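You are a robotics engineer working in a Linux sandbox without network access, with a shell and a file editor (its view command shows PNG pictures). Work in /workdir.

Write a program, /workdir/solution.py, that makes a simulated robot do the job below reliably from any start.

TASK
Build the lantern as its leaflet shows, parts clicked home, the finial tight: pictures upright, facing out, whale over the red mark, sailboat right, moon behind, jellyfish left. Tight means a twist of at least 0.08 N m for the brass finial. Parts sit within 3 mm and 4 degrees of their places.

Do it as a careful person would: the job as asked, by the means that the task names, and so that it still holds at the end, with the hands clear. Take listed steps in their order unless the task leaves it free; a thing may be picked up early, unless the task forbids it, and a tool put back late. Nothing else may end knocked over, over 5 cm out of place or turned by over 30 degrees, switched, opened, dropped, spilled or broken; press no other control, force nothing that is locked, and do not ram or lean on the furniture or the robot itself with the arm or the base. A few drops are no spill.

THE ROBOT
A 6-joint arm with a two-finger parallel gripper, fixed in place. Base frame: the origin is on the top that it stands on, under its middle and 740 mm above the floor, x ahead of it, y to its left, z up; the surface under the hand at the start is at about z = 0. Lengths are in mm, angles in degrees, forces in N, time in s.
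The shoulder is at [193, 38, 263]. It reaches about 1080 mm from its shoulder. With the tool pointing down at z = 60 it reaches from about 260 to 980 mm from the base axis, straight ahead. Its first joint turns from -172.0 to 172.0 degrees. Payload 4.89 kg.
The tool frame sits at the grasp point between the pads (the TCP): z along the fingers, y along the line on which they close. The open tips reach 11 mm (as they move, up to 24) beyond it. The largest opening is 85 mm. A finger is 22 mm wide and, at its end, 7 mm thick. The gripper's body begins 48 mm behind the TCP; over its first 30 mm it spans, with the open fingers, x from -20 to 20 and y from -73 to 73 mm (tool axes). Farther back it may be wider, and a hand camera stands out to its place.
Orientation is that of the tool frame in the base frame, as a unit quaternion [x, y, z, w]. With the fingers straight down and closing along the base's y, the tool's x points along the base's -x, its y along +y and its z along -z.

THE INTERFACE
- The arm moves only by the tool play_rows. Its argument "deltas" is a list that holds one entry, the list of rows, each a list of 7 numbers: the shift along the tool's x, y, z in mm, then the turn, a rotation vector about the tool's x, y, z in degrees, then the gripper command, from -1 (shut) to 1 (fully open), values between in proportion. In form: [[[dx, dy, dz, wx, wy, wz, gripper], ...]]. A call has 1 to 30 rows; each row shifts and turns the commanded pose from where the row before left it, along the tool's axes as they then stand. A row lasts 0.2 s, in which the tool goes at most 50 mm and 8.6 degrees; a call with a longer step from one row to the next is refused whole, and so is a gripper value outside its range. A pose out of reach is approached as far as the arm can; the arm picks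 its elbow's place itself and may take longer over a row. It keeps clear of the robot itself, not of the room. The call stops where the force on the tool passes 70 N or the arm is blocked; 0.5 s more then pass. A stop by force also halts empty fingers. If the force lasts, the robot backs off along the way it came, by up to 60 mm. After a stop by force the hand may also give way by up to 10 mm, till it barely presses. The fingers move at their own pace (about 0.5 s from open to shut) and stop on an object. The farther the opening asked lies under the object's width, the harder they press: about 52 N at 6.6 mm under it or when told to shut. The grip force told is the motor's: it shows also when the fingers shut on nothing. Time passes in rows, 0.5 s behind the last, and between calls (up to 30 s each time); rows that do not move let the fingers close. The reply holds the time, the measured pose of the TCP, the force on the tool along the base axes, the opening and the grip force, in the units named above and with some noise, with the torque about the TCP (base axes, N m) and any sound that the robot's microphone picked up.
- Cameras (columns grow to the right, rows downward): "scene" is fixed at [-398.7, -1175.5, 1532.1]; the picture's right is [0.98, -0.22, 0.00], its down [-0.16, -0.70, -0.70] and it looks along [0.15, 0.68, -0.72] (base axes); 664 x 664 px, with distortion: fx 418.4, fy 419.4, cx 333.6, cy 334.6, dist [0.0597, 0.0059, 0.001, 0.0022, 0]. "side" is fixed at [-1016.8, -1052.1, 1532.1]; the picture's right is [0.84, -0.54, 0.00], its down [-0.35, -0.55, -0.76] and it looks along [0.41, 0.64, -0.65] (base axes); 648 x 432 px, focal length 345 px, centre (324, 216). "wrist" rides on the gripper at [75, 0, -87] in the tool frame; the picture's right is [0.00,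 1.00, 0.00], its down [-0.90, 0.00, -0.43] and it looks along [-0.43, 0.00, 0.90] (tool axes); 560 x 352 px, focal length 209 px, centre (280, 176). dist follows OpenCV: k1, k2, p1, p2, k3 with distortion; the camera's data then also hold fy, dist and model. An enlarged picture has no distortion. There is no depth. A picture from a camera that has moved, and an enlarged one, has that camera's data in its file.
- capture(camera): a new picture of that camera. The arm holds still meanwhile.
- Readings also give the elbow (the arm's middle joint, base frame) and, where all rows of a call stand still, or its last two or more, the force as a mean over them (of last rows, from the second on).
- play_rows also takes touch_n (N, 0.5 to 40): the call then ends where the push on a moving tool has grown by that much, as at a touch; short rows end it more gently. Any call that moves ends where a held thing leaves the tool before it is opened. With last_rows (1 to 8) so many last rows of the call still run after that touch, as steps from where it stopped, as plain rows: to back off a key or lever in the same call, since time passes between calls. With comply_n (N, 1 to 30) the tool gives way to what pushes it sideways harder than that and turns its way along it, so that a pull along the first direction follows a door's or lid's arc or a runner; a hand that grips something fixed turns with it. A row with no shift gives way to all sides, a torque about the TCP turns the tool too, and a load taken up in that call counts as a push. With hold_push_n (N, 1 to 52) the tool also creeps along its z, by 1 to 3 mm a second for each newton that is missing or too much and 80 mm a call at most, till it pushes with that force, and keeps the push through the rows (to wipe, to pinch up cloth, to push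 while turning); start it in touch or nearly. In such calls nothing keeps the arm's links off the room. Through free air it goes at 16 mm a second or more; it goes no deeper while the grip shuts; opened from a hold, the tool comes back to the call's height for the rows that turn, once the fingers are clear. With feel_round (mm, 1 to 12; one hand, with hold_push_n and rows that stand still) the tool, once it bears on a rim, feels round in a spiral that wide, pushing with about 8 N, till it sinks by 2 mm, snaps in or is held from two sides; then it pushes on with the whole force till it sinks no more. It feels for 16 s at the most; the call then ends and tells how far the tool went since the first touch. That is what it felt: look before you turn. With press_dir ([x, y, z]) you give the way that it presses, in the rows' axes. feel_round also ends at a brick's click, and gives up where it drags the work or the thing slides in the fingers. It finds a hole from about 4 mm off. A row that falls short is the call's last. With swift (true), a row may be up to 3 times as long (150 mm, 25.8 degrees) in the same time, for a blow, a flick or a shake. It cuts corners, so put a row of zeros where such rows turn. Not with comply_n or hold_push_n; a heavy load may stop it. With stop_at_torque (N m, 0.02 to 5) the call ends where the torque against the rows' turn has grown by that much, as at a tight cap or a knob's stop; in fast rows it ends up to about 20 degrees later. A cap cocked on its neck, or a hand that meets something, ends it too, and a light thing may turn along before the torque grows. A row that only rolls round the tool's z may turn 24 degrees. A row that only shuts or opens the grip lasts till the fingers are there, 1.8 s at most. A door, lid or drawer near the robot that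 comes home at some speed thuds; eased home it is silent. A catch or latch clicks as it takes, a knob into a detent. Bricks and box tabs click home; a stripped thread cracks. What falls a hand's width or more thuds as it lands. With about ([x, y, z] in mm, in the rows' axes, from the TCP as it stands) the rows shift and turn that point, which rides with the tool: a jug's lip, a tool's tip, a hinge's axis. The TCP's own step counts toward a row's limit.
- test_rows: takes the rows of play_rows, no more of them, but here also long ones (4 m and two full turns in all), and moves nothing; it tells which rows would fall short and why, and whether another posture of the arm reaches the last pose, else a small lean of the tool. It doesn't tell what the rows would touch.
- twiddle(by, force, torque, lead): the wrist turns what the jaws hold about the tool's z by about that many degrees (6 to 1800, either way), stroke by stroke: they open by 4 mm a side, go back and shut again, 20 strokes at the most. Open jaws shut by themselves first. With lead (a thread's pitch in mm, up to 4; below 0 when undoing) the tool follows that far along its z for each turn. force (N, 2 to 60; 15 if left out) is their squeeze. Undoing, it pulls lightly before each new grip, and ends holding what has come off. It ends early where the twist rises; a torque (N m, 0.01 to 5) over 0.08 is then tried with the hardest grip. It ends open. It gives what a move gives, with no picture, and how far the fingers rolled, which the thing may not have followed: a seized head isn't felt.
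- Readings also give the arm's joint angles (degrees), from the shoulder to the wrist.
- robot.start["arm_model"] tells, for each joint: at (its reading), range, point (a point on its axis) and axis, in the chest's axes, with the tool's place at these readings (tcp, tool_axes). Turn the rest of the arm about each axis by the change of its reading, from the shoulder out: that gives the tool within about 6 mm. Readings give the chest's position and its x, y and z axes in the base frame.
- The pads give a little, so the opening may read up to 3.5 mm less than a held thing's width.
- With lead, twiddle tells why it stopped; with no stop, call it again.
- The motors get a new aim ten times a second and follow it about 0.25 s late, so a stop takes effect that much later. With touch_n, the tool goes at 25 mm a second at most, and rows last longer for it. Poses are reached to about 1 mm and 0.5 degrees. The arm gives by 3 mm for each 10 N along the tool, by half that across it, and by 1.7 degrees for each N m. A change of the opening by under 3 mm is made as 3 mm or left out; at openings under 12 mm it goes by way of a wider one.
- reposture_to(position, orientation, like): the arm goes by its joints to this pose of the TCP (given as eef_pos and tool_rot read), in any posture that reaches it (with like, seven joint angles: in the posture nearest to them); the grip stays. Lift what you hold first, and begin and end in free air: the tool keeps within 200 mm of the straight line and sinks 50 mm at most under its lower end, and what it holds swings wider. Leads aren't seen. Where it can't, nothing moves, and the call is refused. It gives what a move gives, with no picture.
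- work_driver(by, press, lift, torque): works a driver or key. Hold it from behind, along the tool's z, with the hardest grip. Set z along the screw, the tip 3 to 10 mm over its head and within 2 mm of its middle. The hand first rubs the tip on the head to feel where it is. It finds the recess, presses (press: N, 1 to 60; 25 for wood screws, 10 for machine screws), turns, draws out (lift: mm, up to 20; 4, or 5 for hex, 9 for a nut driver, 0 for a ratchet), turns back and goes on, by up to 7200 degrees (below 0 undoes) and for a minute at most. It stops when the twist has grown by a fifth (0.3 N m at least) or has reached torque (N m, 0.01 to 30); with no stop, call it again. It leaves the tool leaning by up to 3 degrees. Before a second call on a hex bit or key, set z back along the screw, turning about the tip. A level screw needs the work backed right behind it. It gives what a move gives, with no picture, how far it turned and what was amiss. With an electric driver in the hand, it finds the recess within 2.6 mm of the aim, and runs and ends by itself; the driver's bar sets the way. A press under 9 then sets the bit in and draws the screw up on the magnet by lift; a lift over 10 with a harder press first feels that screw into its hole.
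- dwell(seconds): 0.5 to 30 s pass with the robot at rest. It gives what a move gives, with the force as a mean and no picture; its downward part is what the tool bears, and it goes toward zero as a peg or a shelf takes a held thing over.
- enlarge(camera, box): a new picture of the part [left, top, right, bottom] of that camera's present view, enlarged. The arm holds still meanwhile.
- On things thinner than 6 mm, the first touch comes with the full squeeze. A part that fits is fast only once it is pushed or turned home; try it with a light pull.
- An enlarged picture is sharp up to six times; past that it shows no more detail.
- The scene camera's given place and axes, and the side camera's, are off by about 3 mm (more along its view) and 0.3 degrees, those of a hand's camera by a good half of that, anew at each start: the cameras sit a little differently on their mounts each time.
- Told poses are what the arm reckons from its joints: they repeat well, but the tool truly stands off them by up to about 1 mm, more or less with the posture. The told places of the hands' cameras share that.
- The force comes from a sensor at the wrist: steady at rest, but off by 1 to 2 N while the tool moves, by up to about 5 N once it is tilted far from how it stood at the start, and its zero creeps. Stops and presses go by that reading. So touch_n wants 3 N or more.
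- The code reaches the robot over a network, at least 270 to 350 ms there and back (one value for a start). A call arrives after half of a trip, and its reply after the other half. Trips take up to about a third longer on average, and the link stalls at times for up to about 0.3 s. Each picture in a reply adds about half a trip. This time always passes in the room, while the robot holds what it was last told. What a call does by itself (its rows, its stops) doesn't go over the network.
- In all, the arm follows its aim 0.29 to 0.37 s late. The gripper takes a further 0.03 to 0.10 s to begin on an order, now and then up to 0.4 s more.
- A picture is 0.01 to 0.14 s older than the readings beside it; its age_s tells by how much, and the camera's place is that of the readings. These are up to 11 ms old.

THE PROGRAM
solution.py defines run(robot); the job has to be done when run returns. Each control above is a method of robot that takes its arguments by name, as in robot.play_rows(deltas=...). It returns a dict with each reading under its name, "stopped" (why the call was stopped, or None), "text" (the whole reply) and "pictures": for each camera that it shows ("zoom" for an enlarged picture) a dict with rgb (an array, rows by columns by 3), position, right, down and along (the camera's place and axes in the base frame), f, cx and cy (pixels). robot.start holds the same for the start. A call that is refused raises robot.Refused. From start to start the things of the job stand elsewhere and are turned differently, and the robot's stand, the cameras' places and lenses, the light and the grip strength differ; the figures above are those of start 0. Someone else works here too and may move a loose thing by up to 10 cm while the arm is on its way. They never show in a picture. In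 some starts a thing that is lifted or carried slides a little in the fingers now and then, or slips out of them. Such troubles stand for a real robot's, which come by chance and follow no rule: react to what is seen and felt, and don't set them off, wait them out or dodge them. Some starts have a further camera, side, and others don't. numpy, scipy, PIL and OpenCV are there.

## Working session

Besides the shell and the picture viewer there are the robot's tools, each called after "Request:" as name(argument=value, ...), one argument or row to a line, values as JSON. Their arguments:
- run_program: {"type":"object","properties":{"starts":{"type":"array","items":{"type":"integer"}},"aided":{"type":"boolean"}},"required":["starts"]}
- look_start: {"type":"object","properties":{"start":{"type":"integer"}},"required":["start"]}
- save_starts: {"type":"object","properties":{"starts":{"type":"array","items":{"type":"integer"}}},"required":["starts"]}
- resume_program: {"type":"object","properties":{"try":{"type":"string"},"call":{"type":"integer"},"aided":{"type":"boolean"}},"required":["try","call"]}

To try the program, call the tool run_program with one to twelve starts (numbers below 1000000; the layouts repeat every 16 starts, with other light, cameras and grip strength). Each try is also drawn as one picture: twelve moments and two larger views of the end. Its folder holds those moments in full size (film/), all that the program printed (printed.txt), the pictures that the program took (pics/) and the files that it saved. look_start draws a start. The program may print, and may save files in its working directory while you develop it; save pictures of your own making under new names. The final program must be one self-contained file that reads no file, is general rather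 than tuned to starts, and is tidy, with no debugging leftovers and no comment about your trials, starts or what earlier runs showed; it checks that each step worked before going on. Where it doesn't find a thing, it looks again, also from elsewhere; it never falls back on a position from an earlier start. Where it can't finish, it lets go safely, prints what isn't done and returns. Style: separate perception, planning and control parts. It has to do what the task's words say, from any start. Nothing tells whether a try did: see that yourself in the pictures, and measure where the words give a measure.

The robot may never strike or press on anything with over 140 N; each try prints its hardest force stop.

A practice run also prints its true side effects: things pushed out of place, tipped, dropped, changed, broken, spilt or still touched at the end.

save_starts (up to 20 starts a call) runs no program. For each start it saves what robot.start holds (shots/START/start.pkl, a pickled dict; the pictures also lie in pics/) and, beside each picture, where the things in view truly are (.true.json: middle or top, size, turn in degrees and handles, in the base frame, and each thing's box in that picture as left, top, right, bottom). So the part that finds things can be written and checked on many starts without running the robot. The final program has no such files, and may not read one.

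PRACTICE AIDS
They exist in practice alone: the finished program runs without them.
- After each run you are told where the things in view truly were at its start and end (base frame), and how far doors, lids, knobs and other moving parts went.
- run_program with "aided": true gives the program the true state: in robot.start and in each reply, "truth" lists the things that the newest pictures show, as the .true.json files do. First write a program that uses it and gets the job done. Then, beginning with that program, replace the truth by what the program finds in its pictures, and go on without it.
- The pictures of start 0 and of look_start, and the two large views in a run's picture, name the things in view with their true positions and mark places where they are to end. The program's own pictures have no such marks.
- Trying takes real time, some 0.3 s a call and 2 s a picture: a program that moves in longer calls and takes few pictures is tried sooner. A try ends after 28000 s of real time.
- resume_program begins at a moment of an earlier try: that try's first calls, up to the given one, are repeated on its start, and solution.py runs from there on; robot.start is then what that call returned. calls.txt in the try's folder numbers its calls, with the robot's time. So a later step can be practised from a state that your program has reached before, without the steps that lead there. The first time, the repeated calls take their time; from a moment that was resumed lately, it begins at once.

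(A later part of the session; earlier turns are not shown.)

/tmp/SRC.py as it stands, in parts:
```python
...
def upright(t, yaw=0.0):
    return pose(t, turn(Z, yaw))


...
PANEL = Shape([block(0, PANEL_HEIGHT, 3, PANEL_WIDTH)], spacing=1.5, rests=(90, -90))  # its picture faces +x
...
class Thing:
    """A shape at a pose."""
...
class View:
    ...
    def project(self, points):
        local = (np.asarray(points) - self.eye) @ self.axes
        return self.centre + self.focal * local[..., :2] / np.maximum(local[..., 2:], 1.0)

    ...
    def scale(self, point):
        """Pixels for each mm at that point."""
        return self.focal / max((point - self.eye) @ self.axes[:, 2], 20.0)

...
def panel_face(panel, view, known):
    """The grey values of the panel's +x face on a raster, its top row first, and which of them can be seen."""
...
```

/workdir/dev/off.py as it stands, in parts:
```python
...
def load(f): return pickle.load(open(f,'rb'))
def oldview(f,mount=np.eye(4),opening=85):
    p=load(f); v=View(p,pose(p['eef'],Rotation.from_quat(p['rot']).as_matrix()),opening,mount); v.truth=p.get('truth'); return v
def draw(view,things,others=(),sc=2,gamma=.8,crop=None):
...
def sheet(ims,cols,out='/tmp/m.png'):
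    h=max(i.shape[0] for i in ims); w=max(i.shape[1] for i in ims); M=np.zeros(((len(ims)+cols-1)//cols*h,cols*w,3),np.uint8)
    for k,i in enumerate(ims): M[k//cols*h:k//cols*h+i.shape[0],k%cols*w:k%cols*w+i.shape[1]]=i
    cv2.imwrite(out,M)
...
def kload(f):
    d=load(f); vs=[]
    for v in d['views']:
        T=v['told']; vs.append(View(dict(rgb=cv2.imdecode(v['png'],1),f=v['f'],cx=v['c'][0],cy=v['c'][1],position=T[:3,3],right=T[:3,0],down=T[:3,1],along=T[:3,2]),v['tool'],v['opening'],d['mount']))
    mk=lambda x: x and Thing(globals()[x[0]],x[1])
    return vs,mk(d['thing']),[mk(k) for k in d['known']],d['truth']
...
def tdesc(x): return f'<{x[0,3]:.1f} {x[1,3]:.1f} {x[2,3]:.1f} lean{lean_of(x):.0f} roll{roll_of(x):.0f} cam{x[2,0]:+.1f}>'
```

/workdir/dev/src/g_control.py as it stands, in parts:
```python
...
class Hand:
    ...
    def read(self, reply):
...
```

```bash
cd /workdir/dev; cat > /tmp/v1.py <<'EOF'
exec(open('/workdir/dev/off.py').read())
ims=[]
for f in ['k006_hold','k013_hold','k038_hold','k049_hold','k053_hold','k061_hold','k067_hold','k081_hold','k043_examine_whale_panel']:
    vs,th,kn,tr=kload(f'/workdir/runs/011_start2/{f}.pkl')
    print(f, vs[0].rgb.shape, vs[0].focal, tdesc(vs[0].tool))
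    ims.append(draw(vs[0],[th],kn,sc=1))
sheet(ims,3)
EOF
python3 /tmp/v1.py; grep -v '^      \.' /workdir/runs/011_start2/log.txt | sed -n '/panel 1/,/STEP top frame/p' | cut -c1-170 | head -90
```

```text
k006_hold (352, 560, 3) 721.2 <108.3 -491.7 47.4 lean12 roll-95 cam+0.2>
k013_hold (352, 560, 3) 649.9 <275.8 -449.7 139.1 lean0 roll-80 cam+0.0>
k038_hold (352, 560, 3) 417.3 <192.3 -493.2 226.5 lean0 roll-0 cam+0.0>
k049_hold (352, 560, 3) 418.8 <232.7 -532.2 227.9 lean0 roll-86 cam-0.0>
k053_hold (352, 560, 3) 417.3 <274.7 -492.0 228.2 lean0 roll-171 cam-0.0>
k061_hold (352, 560, 3) 398.8 <232.0 -448.1 164.0 lean0 roll-86 cam-0.0>
k067_hold (352, 560, 3) 460.0 <233.5 -489.7 200.0 lean0 roll-86 cam-0.0>
k081_hold (352, 560, 3) 1224.0 <233.0 -490.0 223.4 lean0 roll-41 cam+0.0>
k043_examine_whale_panel (352, 560, 3) 543.4 <121.8 -520.7 195.5 lean0 roll-9 cam-0.0>
examine panel 1 0.94 [199.7 -255.9 53.4 y0.2 t0.1] guess [199.4 -255.8 53.0 y0.2 t0.0]
   truth whale panel [200.0, -255.0, 53.0] -90.00 0 # 35
examine whale panel 0.84 [199.9 -255.8 53.4 y-179.8 t0.3] guess [199.7 -255.9 53.4 y-179.8 t0.1]
   truth whale panel [200.0, -255.0, 53.0] -90.00 0 # 36
STEP whale panel error 236.96 0.63
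pick whale panel 0.88 [199.7 -255.8 53.4 y-179.8 t0.1] tool <199.6 -255.7 98.4 lean0 roll1> 21
   truth whale panel [200.0, -255.0, 53.0] -90.00 0 # 37
hold 0.81 (-0.47 -0.32 88.81) prior (-0.51 0.00 88.82)
   truth whale panel [192.0, -493.0, 182.0] -90.00 0 # 38
lower (0, 0) 96.19
hold 0.85 (-0.41 -0.35 88.80) prior (-0.47 -0.32 88.81)
   truth whale panel [193.0, -492.0, 175.0] -90.00 0 # 39
lower (1.1, 0.0) 96.20
hold 0.85 (-0.32 -0.47 88.79) prior (-0.41 -0.35 88.80)
   truth whale panel [192.0, -492.0, 175.0] -90.00 0 # 40
lower (0.0, 1.1) 96.11
hold 0.85 (-0.22 -0.43 88.79) prior (-0.32 -0.47 88.79)
   truth whale panel [193.0, -493.0, 175.0] -90.00 0 # 41
lower (-1.1, 0.0) 96.00
hold 0.84 (-0.14 -0.22 88.79) prior (-0.22 -0.43 88.79)
   truth whale panel [194.0, -493.0, 175.0] -89.00 0 # 42
lower (0.0, -1.1) 0.19
support base 0.60 [233.9 -490.8 18.8 y0.7 t0.4]
examine whale panel 0.92 [193.1 -491.4 72.1 y-179.2 t0.1] guess [192.9 -491.1 71.3 y-179.3 t0.5]
   truth whale panel [193.0, -491.0, 71.0] -89.00 0 # 43
STEP whale panel error 0.70 0.56
examine panel 2 0.76 [310.4 -255.8 53.5 y0.2 t1.1] guess [309.4 -255.4 53.0 y0.2 t0.0]
   truth jellyfish panel [310.0, -255.0, 53.0] -90.00 0 # 44
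examine panel 3 0.83 [200.2 -365.5 53.5 y0.2 t0.4] guess [199.7 -365.8 53.0 y0.2 t0.0]
   truth moon panel [200.0, -365.0, 53.0] -90.00 0 # 45
examine panel 4 0.76 [310.5 -365.6 53.8 y0.2 t1.1] guess [309.7 -365.4 53.0 y0.2 t0.0]
   truth sailboat panel [310.0, -365.0, 53.0] -90.00 0 # 46
examine sailboat panel 0.75 [310.7 -365.8 53.7 y-179.8 t1.1] guess [310.5 -365.6 53.8 y-179.8 t1.1]
   truth sailboat panel [310.0, -365.0, 53.0] -90.00 0 # 47
STEP sailboat panel error 183.98 90.46
pick sailboat panel 0.71 [310.5 -365.8 53.7 y-179.8 t0.8] tool <309.9 -365.7 98.7 lean1 roll16> 21
   truth sailboat panel [310.0, -365.0, 53.0] -90.00 0 # 48
hold 0.07 (-0.03 -0.02 89.41) prior (-0.02 0.00 89.42)
  slid 0.84 (1.60 -1.03 88.94) (-0.18 -0.02 0.28)
  slid 0.87 (0.98 -1.08 92.19) (-0.28 -0.04 0.18)
   truth sailboat panel [232.0, -532.0, 182.0] 0.00 0 # 49
lower (0, 0) -2.27
support base 0.60 [234.4 -491.1 18.8 y0.7 t0.4]
examine sailboat panel 0.70 [235.2 -532.4 69.6 y-89.3 t3.0] guess [235.2 -531.3 69.1 y-89.2 t0.1]
   truth sailboat panel [235.0, -530.0, 71.0] 1.00 0 # 50
STEP sailboat panel error 2.13 3.24
examine moon panel 0.84 [199.9 -365.6 53.6 y-179.8 t0.2] guess [200.2 -365.5 53.5 y-179.8 t0.4]
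   truth moon panel [200.0, -365.0, 53.0] -90.00 0 # 51
STEP moon panel error 147.23 179.51
pick moon panel 0.80 [199.8 -365.6 53.6 y-179.8 t0.1] tool <199.7 -365.6 98.6 lean0 roll1> 21
   truth moon panel [200.0, -365.0, 53.0] -90.00 0 # 52
hold 0.60 (-0.08 0.13 88.78) prior (-0.14 0.00 88.79)
  slid 0.74 (4.31 0.30 87.86) (-1.38 -0.08 0.06)
  slid 0.75 (3.94 0.32 88.08) (-1.22 -0.07 0.07)
  slid 0.76 (2.33 0.31 87.97) (1.44 -0.06 0.06)
   truth moon panel [275.0, -492.0, 183.0] 90.00 0 # 53
lower (0, 0) 1.95
support base 0.76 [234.4 -490.6 19.2 y0.8 t0.4]
examine moon panel 0.64 [275.7 -490.6 73.7 y0.9 t0.3] guess [274.8 -490.8 74.0 y0.9 t0.3]
  searched 0.64 [275.7 -490.6 73.7 y0.9 t0.3]
   truth moon panel [275.0, -490.0, 71.0] 91.00 0 # 54
STEP moon panel error 1.46 0.65
examine jellyfish panel 0.76 [310.4 -255.7 53.6 y-179.8 t1.2] guess [310.4 -255.8 53.5 y-179.8 t1.1]
   truth jellyfish panel [310.0, -255.0, 53.0] -90.00 0 # 55
STEP jellyfish panel error 209.58 89.36
pick jellyfish panel 0.59 [310.3 -255.7 53.6 y-179.9 t1.0] tool <309.5 -255.7 98.6 lean1 roll21> 21
   truth jellyfish panel [310.0, -255.0, 53.0] -90.00 0 # 56
hold 0.19 (0.31 0.07 88.70) prior (0.28 0.00 88.69)
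  slid 0.74 (1.15 0.84 87.07) (0.12 0.03 -0.37)
  slid 0.75 (0.77 0.86 89.28) (-0.18 0.03 -0.38)
   truth jellyfish panel [233.0, -451.0, 182.0] -179.00 1 # 57
lower (0, 0) -1.08
support base 0.75 [234.3 -491.0 19.9 y0.8 t0.3]
examine jellyfish panel 0.91 [233.9 -450.5 71.6 y91.1 t0.8] guess [233.7 -449.4 71.3 y90.9 t0.5]
   truth jellyfish panel [235.0, -449.0, 71.0] -179.00 0 # 58
STEP jellyfish panel error 1.41 0.96
examine top frame 0.75 [323.0 -621.1 23.8 y0.2 t0.2] guess [323.5 -620.4 23.5 y0.2 t0.0]
   truth lantern top frame [323.0, -620.0, 24.0] -90.00 0 # 59
STEP top frame error 185.85 0.64
```

View /tmp/m.png

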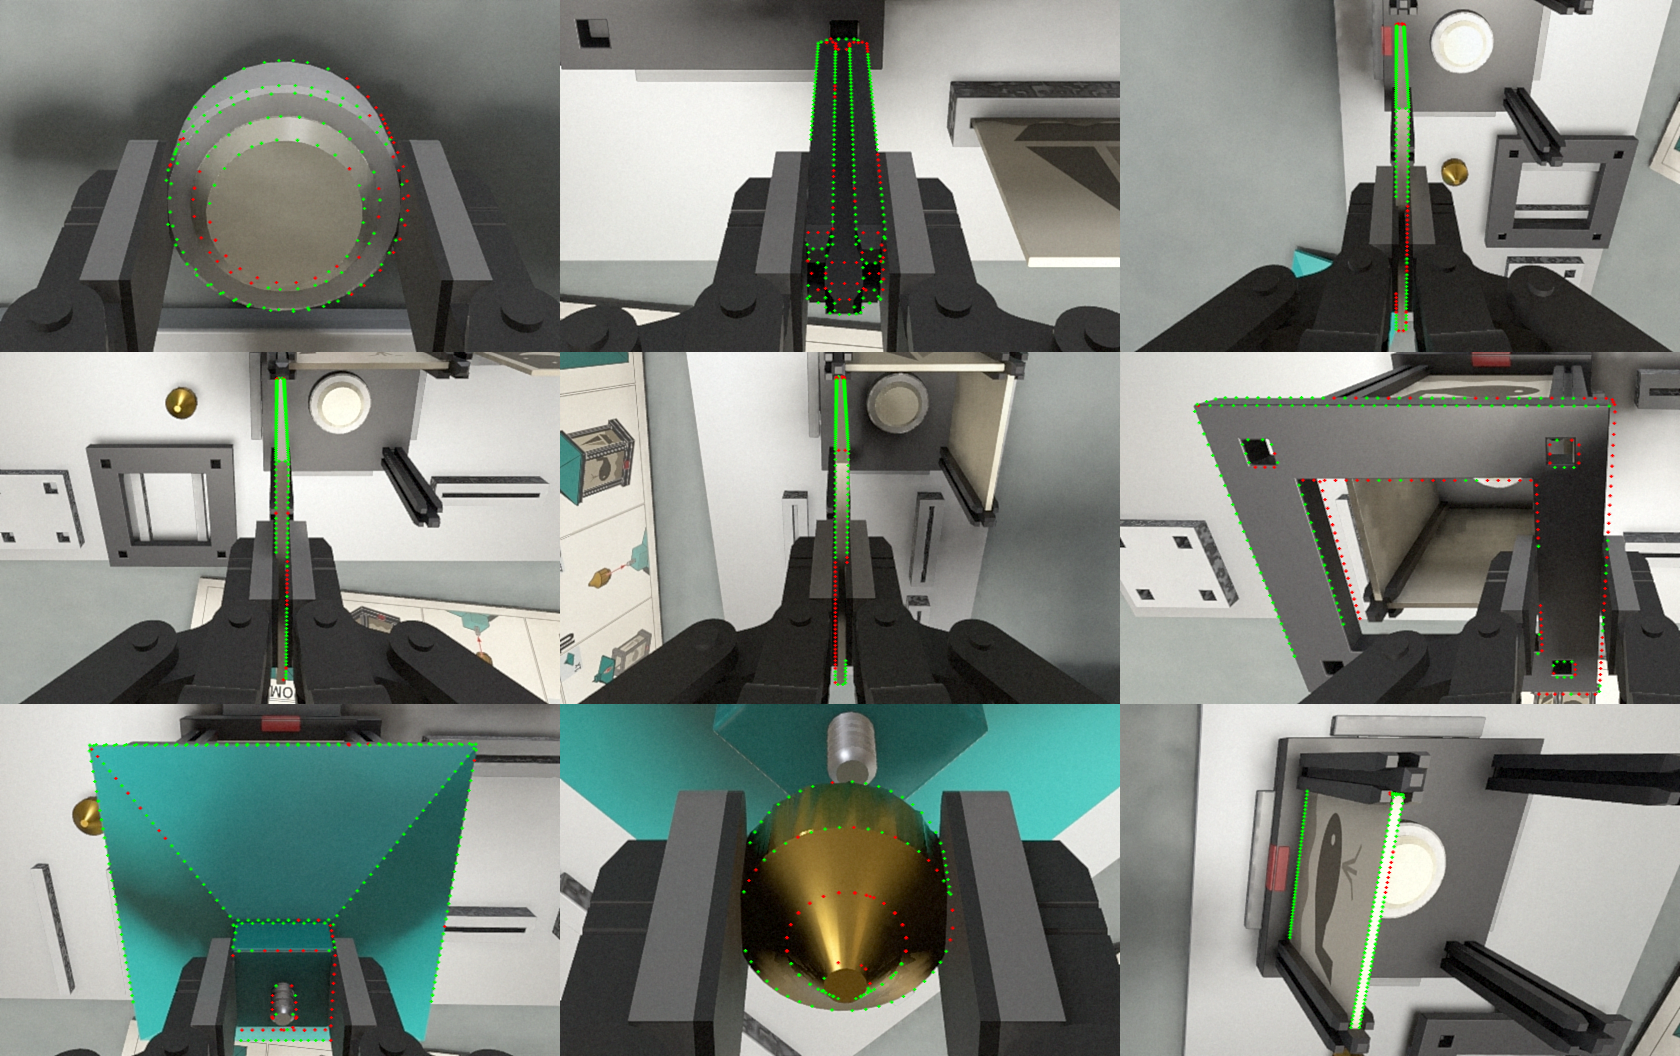

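```bash
cd /workdir/dev; cat > /tmp/v2.py <<'EOF'
exec(open('/workdir/dev/off.py').read())
ims=[]
for f in sorted(glob.glob('/workdir/runs/011_start*/k*examine*panel*.pkl')):
    vs,th,kn,tr=kload(f)
    for flip in (0,180):
        p=Thing(PANEL,th.T@upright((0,0,0),flip))
        for v in vs:
            g,s=panel_face(p,v,kn)
            if s.mean()>0.2:
                im=np.clip(g/np.percentile(g[s],90)*220,0,255).astype(np.uint8); im=np.dstack([im]*3); im[~s]=(255,0,0)
                im=cv2.resize(im,None,fx=3,fy=3,interpolation=cv2.INTER_NEAREST)
                cv2.putText(im,f.split('/')[-1][:4]+f' {flip}',(2,12),0,.4,(0,0,255),1)
                ims.append(im)
sheet(ims,12); print(len(ims))
EOF
python3 /tmp/v2.py; ls /workdir/runs/007_start11 | head -80; python3 - <<'EOF'
import json,glob
for s in range(16):
    for f in sorted(glob.glob(f'/workdir/shots/{s}/pics/*.true.json'))[:3]:
        ts=json.load(open(f))['things']
        r=[(t['name'][-6:],t['centre'],t['yaw'],t['tilt']) for t in ts if any(k in t['name'] for k in('finial','puck','roof'))]
        if len(r)==3: print(s,r); break
    else: print(s,r)
EOF
```

```text
28
base0.pkl
base0.png
base0_w.pkl
base0_w.png
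base180.pkl
base180.png
base180_w.pkl
base180_w.png
base90.pkl
base90.png
base90_w.pkl
base90_w.png
calls.txt
film
film.png
finial120.pkl
finial120.png
finial120z.pkl
finial120z.png
finial200.pkl
finial200.png
framea.pkl
framea.png
frameb.pkl
frameb.png
jellya.pkl
jellya.png
jellyb.pkl
jellyb.png
log.txt
moona.pkl
moona.png
moonb.pkl
moonb.png
pics
post0a.pkl
post0a.png
post0b.pkl
post0b.png
post1a.pkl
post1a.png
post1b.pkl
post1b.png
post2a.pkl
post2a.png
post2b.pkl
post2b.png
post3a.pkl
post3a.png
post3b.pkl
post3b.png
printed.txt
puck130.pkl
puck130.png
puck200.pkl
puck200.png
roof120.pkl
roof120.png
roof120z.pkl
roof120z.png
roof200.pkl
roof200.png
saila.pkl
saila.png
sailb.pkl
sailb.png
solution.py
sv0.pkl
sv0.png
sv1.pkl
sv1.png
sv2.pkl
sv2.png
sv3.pkl
sv3.png
whalea.pkl
whalea.png
whaleb.pkl
whaleb.png
0 [('d puck', [178.0, -594.0, 21.0], -34.0, 0), ('n roof', [147.0, -742.0, 40.0], -119.0, 0), ('finial', [82.0, -512.0, 12.0], 79.0, 0)]
1 [('d puck', [225.0, -605.0, 21.0], -90.0, 0), ('n roof', [210.0, -722.0, 40.0], -90.0, 0), ('finial', [164.0, -622.0, 21.0], 14.0, 0)]
2 [('d puck', [134.0, -490.0, 17.0], 54.0, 20), ('n roof', [133.0, -765.0, 38.0], -14.0, 12), ('finial', [238.0, -602.0, 21.0], -92.0, 0)]
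3 [('d puck', [138.0, -487.0, 19.0], 164.0, 25), ('n roof', [140.0, -803.0, 38.0], -121.0, 14), ('finial', [127.0, -570.0, 11.0], 93.0, 85)]
4 [('d puck', [149.0, -299.0, 21.0], -125.0, 0), ('n roof', [186.0, -787.0, 40.0], 106.0, 0), ('finial', [113.0, -666.0, 9.0], -143.0, 132)]
5 [('d puck', [139.0, -370.0, 19.0], 92.0, 26), ('n roof', [193.0, -780.0, 40.0], -40.0, 0), ('finial', [165.0, -588.0, 21.0], -105.0, 0)]
6 [('d puck', [225.0, -605.0, 21.0], -90.0, 0), ('n roof', [205.0, -779.0, 40.0], -38.0, 0), ('finial', [97.0, -585.0, 9.0], -176.0, 132)]
7 [('d puck', [137.0, -470.0, 18.0], -165.0, 22), ('n roof', [182.0, -803.0, 38.0], -36.0, 10), ('finial', [109.0, -582.0, 9.0], -18.0, 132)]
8 [('d puck', [150.0, -638.0, 21.0], -102.0, 0), ('n roof', [207.0, -769.0, 40.0], 97.0, 0), ('finial', [224.0, -669.0, 21.0], -152.0, 0)]
9 [('d puck', [225.0, -605.0, 21.0], -90.0, 0), ('n roof', [140.0, -802.0, 38.0], -105.0, 14), ('finial', [175.0, -579.0, 21.0], -29.0, 0)]
10 [('d puck', [223.0, -591.0, 21.0], -170.0, 0), ('n roof', [187.0, -692.0, 40.0], 0.0, 0), ('finial', [167.0, -605.0, 21.0], -90.0, 0)]
11 [('d puck', [229.0, -659.0, 21.0], 165.0, 0), ('n roof', [191.0, -796.0, 39.0], 142.0, 11), ('finial', [127.0, -642.0, 11.0], 81.0, 85)]
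12 [('d puck', [225.0, -605.0, 21.0], -90.0, 0), ('n roof', [164.0, -783.0, 40.0], -38.0, 0), ('finial', [120.0, -659.0, 11.0], 75.0, 85)]
13 [('d puck', [225.0, -605.0, 21.0], -90.0, 0), ('n roof', [210.0, -722.0, 40.0], -90.0, 0), ('finial', [165.0, -637.0, 21.0], 98.0, 0)]
14 [('d puck', [225.0, -605.0, 21.0], -90.0, 0), ('n roof', [138.0, -780.0, 39.0], 31.0, 12), ('finial', [167.0, -605.0, 21.0], -90.0, 0)]
15 [('d puck', [225.0, -618.0, 21.0], 139.0, 0), ('n roof', [130.0, -736.0, 38.0], -103.0, 11), ('finial', [122.0, -573.0, 11.0], 78.0, 85)]
```

View /tmp/m.png

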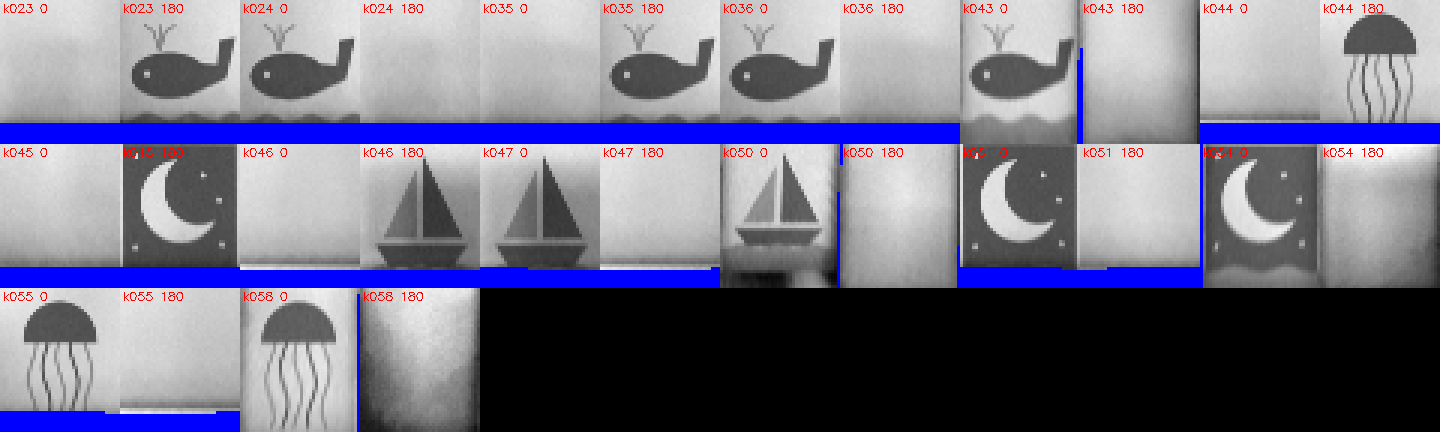

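```bash
cd /workdir/dev; cat > /tmp/v3.py <<'EOF'
exec(open('/workdir/dev/off.py').read())
R='/workdir/runs/011_start2/'
def face(f):
    vs,th,kn,tr=kload(glob.glob(R+f+'*')[0]); best=None
    for v in vs:
        g,s=panel_face(th,v,kn)
        if best is None or s.sum()>best[1].sum(): best=(g,s)
    return best
out={}
for name,a,b in (('whale','k036','k043'),('sailboat','k047','k050'),('moon','k051','k054'),('jellyfish','k055','k058')):
    g,s=face(a); g2,s2=face(b)
    g=g/np.percentile(g[s],97); g2=g2/np.percentile(g2[s2],97)
    if name=='sailboat':
        g=g/np.maximum(cv2.GaussianBlur(cv2.dilate(np.where(s,g,0).astype(np.float32),np.ones((9,25))),(0,0),3),.6)
        g[41:]=0.55
    else: g[41:]=g2[41:]
    if name=='whale': g[41:]=np.where(g2[41:]<.72,.45,1)
    if name=='moon': g[41:]=np.minimum(g[41:],.55)
    m=cv2.resize(g.astype(np.float32),(20,24),interpolation=cv2.INTER_AREA)
    out[name]=[''.join('#' if v<.52 else '+' if v<.74 else '.' for v in r) for r in m]
for rows in zip(*out.values()): print(' '.join(rows))
ims=[]
for s in (1,2,3,4,6,11):
    for n in ('finial120z','finial200'):
        v=oldview(f'/workdir/runs/007_start{s}/{n}.pkl'); t=[t for t in v.truth if 'finial' in t['name']][0]
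        c=v.project(np.array(t['centre'],float)); h=int(22*v.scale(np.array(t['centre'],float)))
        im=cv2.getRectSubPix(v.rgb[...,::-1].copy(),(2*h,2*h),tuple(c)); ims.append(cv2.resize(im,(220,220),interpolation=cv2.INTER_CUBIC))
for f in sorted(glob.glob(R+'k*finial*'))[:9]:
    vs,th,kn,tr=kload(f)
    for v in vs[:2]:
        h=int(22*v.scale(th.middle)); im=cv2.getRectSubPix(v.rgb[...,::-1].copy(),(2*h,2*h),tuple(v.project(th.middle))); ims.append(cv2.resize(im,(220,220),interpolation=cv2.INTER_CUBIC))
sheet(ims[:24],6)
EOF
python3 /tmp/v3.py
```

```text
.................... .................... +##################+ ....................
.................... .................... +#+################+ ....................
.................... ..........+......... +#+################+ ........+##+........
.................... ..........++........ +#####+..##########+ ......+######+......
....+............... ..........+#........ +####+..###########+ .....+########+.....
.....+.+............ .........++#+....... +###+...#####+#####+ .....##########+....
..................+. ........+++##....... +###...+###########+ ....############....
......+.........+##. ........+++##+...... +##+...+###########+ ....############....
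......+.........+#+. .......+++####...... +##+...+###########+ ....############....
....+#####++....+#+. .......+++####...... +##+....########+##+ .......+.+.+..+.....
...##########...##.. ......+++++###+..... +##+....+##########+ .......+...+........
..################.. ......+++++####..... +##+.....##########+ .....+.+...+........
.+##.#############.. .....++++++####+.... +###......+########+ .......+....+.......
.+###############+.. .....++++++#####.... +###+..........+###+ .......+....+.......
++#############+.... ....+++++++#####+... +####+........+####+ ....+..+....+.......
+++##########+...... ....+++++++##++++... +######......######+ ....+..+..+..+......
++++++####++........ .......++++++....... +##################+ ....+..+..+.+++.....
+++++............... ...##############+.. +#+################+ .....+..+.+.+.+.....
+++++++............. ...+#############... +##################+ .....+..+.+.+.+.....
++++++++++++++++++++ ....############+... +##################+ +++++++.+.+++.+.....
#################### +++++###########++++ #################### +++..+.+++++.++...++
#################### ++++++++++++++++++++ ###++++++##++++++### ++...+.+.+.+......++
#################### ++++++++++++++++++++ #####++++++++++++### ++...+.+.+.+......++
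#################### ++++++++++++++++++++ #############+###### ++++.+++...+..+..+++Traceback (most recent call last):
  File "/tmp/v3.py", line 25, in <module>
    v=oldview(f'/workdir/runs/007_start{s}/{n}.pkl'); t=[t for t in v.truth if 'finial' in t['name']][0]
                                                                    ^^^^^^^
TypeError: 'NoneType' object is not iterable
```

View /tmp/m.png

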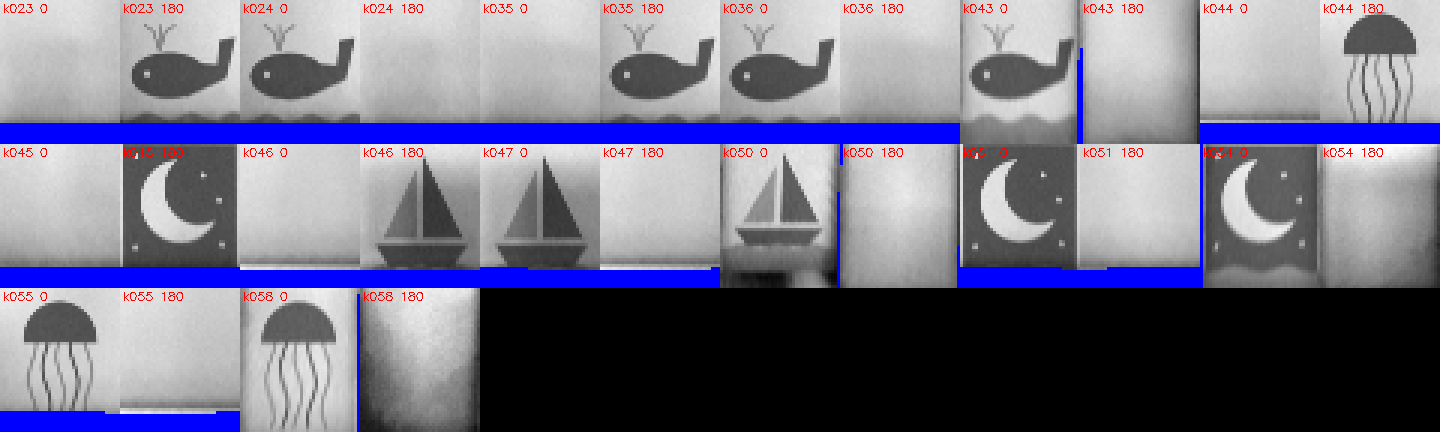

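```bash
cd /workdir/dev; cat >> off.py <<'EOF'
import json
def layout_truth(s):
    out={}
    for f in sorted(glob.glob(f'/workdir/shots/{s%16}/pics/*.true.json')):
        for t in json.load(open(f))['things']: out.setdefault(t['name'],t)
    return out
EOF
cat > /tmp/v3.py <<'EOF'
exec(open('/workdir/dev/off.py').read())
R='/workdir/runs/011_start2/'
ims=[]
for s in (1,2,3,4,6,11):
    for n in ('finial120z','finial200'):
        v=oldview(f'/workdir/runs/007_start{s}/{n}.pkl'); t=layout_truth(s)['brass finial']
        c=v.project(np.array(t['centre'],float)); h=int(22*v.scale(np.array(t['centre'],float)))
        im=cv2.getRectSubPix(v.rgb[...,::-1].copy(),(2*h,2*h),tuple(c)); ims.append(cv2.resize(im,(220,220),interpolation=cv2.INTER_CUBIC))
for f in sorted(glob.glob(R+'k*examine_finial*'))[1:]:
    vs,th,kn,tr=kload(f)
    for v in vs[:2]:
        h=int(22*v.scale(th.middle)); im=cv2.getRectSubPix(v.rgb[...,::-1].copy(),(2*h,2*h),tuple(v.project(th.middle))); ims.append(cv2.resize(im,(220,220),interpolation=cv2.INTER_CUBIC))
sheet(ims[:24],6)
EOF
python3 /tmp/v3.py
```

```text
Traceback (most recent call last):
  File "/tmp/v3.py", line 6, in <module>
    v=oldview(f'/workdir/runs/007_start{s}/{n}.pkl'); t=layout_truth(s)['brass finial']
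  File "<string>", line 7, in oldview
  File "<string>", line 5, in load
FileNotFoundError: [Errno 2] No such file or directory: '/workdir/runs/007_start2/finial120z.pkl'
```

View /tmp/m.png

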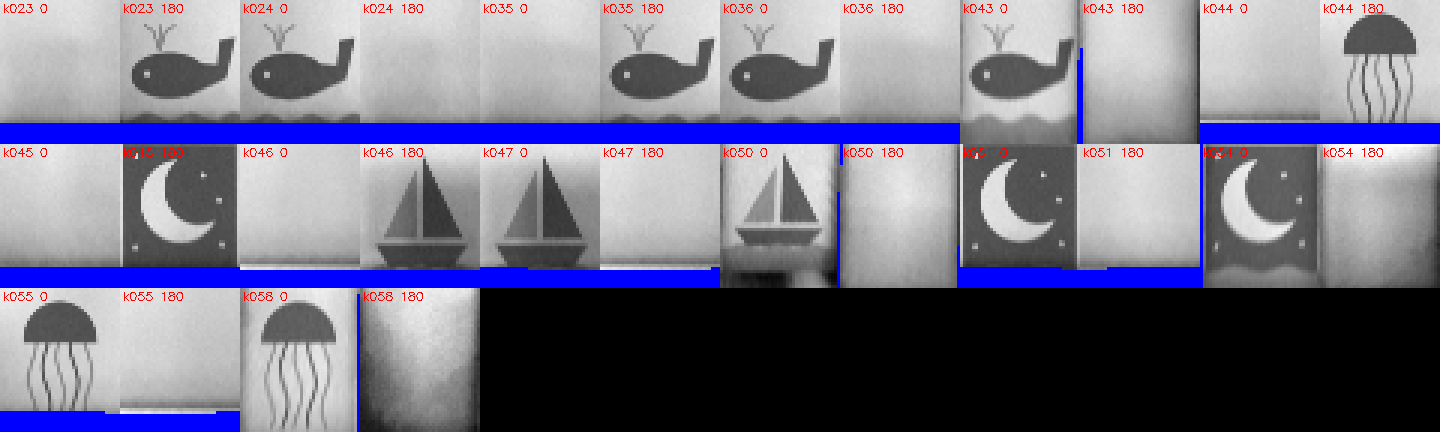

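```bash
cd /workdir/dev; sed -i 's/for s in (1,2,3,4,6,11)/for s in (1,3,4,6,11)/' /tmp/v3.py; python3 /tmp/v3.py && echo ok
```

```text
ok
```

View /tmp/m.png

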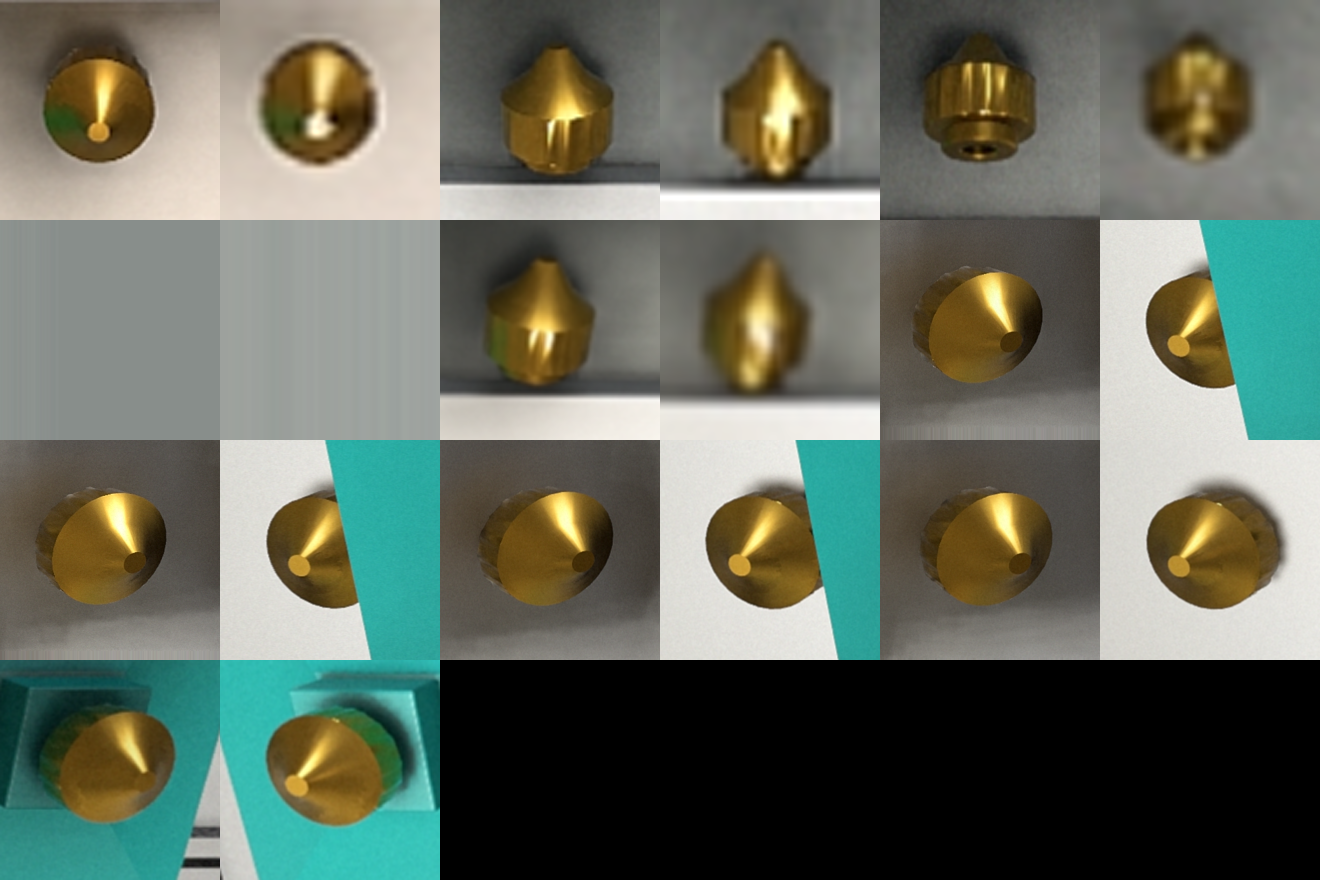

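```bash
cd /workdir/runs; grep -h -o "stopped: .*" */log.txt | sed 's/row [0-9]*/row N/; s/[0-9.]* mm/X mm/g' | cut -c1-220 | sort | uniq -c | sort -rn | head; grep -l "robot's body" */log.txt; grep -B6 -A3 "robot's body" 01*/log.txt | cut -c1-330 | head -60
```

```text
      3 stopped: the twist at the wrist rose to the torque asked for'] the twist at the wrist rose to the torque asked for
      3 stopped: the twist at the wrist rose to the torque asked for
      1 stopped: the grip shut on nothing the grip shut on nothing
      1 stopped: the grip shut on nothing
007_start2/log.txt
007_start6/log.txt
008_start1/log.txt
011_start2/log.txt
011_start2/log.txt-      . 56.90 <175.5 -410.3 86.3 lean0 roll-93> F [-0.6, -0.2, -0.3] T [0.06, -0.09, 0.0] o 85.30  
011_start2/log.txt-examine LED puck 0.84 [135.0 -490.8 14.4 y34.2 t161.1] guess [135.0 -491.1 14.4 y36.5 t162.5]
011_start2/log.txt-  searched 0.83 [133.8 -490.8 17.6 y-32.3 t19.0]
011_start2/log.txt-   truth led puck [134.0, -490.0, 17.0] 54.00 20 # 3
011_start2/log.txt-STEP LED puck error 101.71 19.01
011_start2/log.txt-      . 61.60 <175.7 -410.2 91.5 lean0 roll-93> F [0.0, 0.2, -0.8] T [-0.03, 0.0, -0.02] o 85.30  
011_start2/log.txt:      . 63.80 <112.8 -489.8 91.8 lean19 roll-110> F [0.7, 0.6, -0.2] T [-0.06, 0.09, -0.04] o 60.50   out of reach, approached as far as the arm can: row 6 (row 6: the arm would meet the robot's body; short by 11.0 mm and 0.0 degrees)
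011_start2/log.txt-TROUBLE LED puck a move fell short: out of reach
011_start2/log.txt-      . 65.10 <112.9 -489.8 91.9 lean19 roll-110> F [0.6, 0.6, -0.1] T [-0.07, 0.09, -0.06] o 60.50  
011_start2/log.txt-      . 67.30 <176.1 -411.0 87.7 lean0 roll-93> F [0.0, 0.2, -0.3] T [-0.03, 0.01, 0.0] o 85.30  
```

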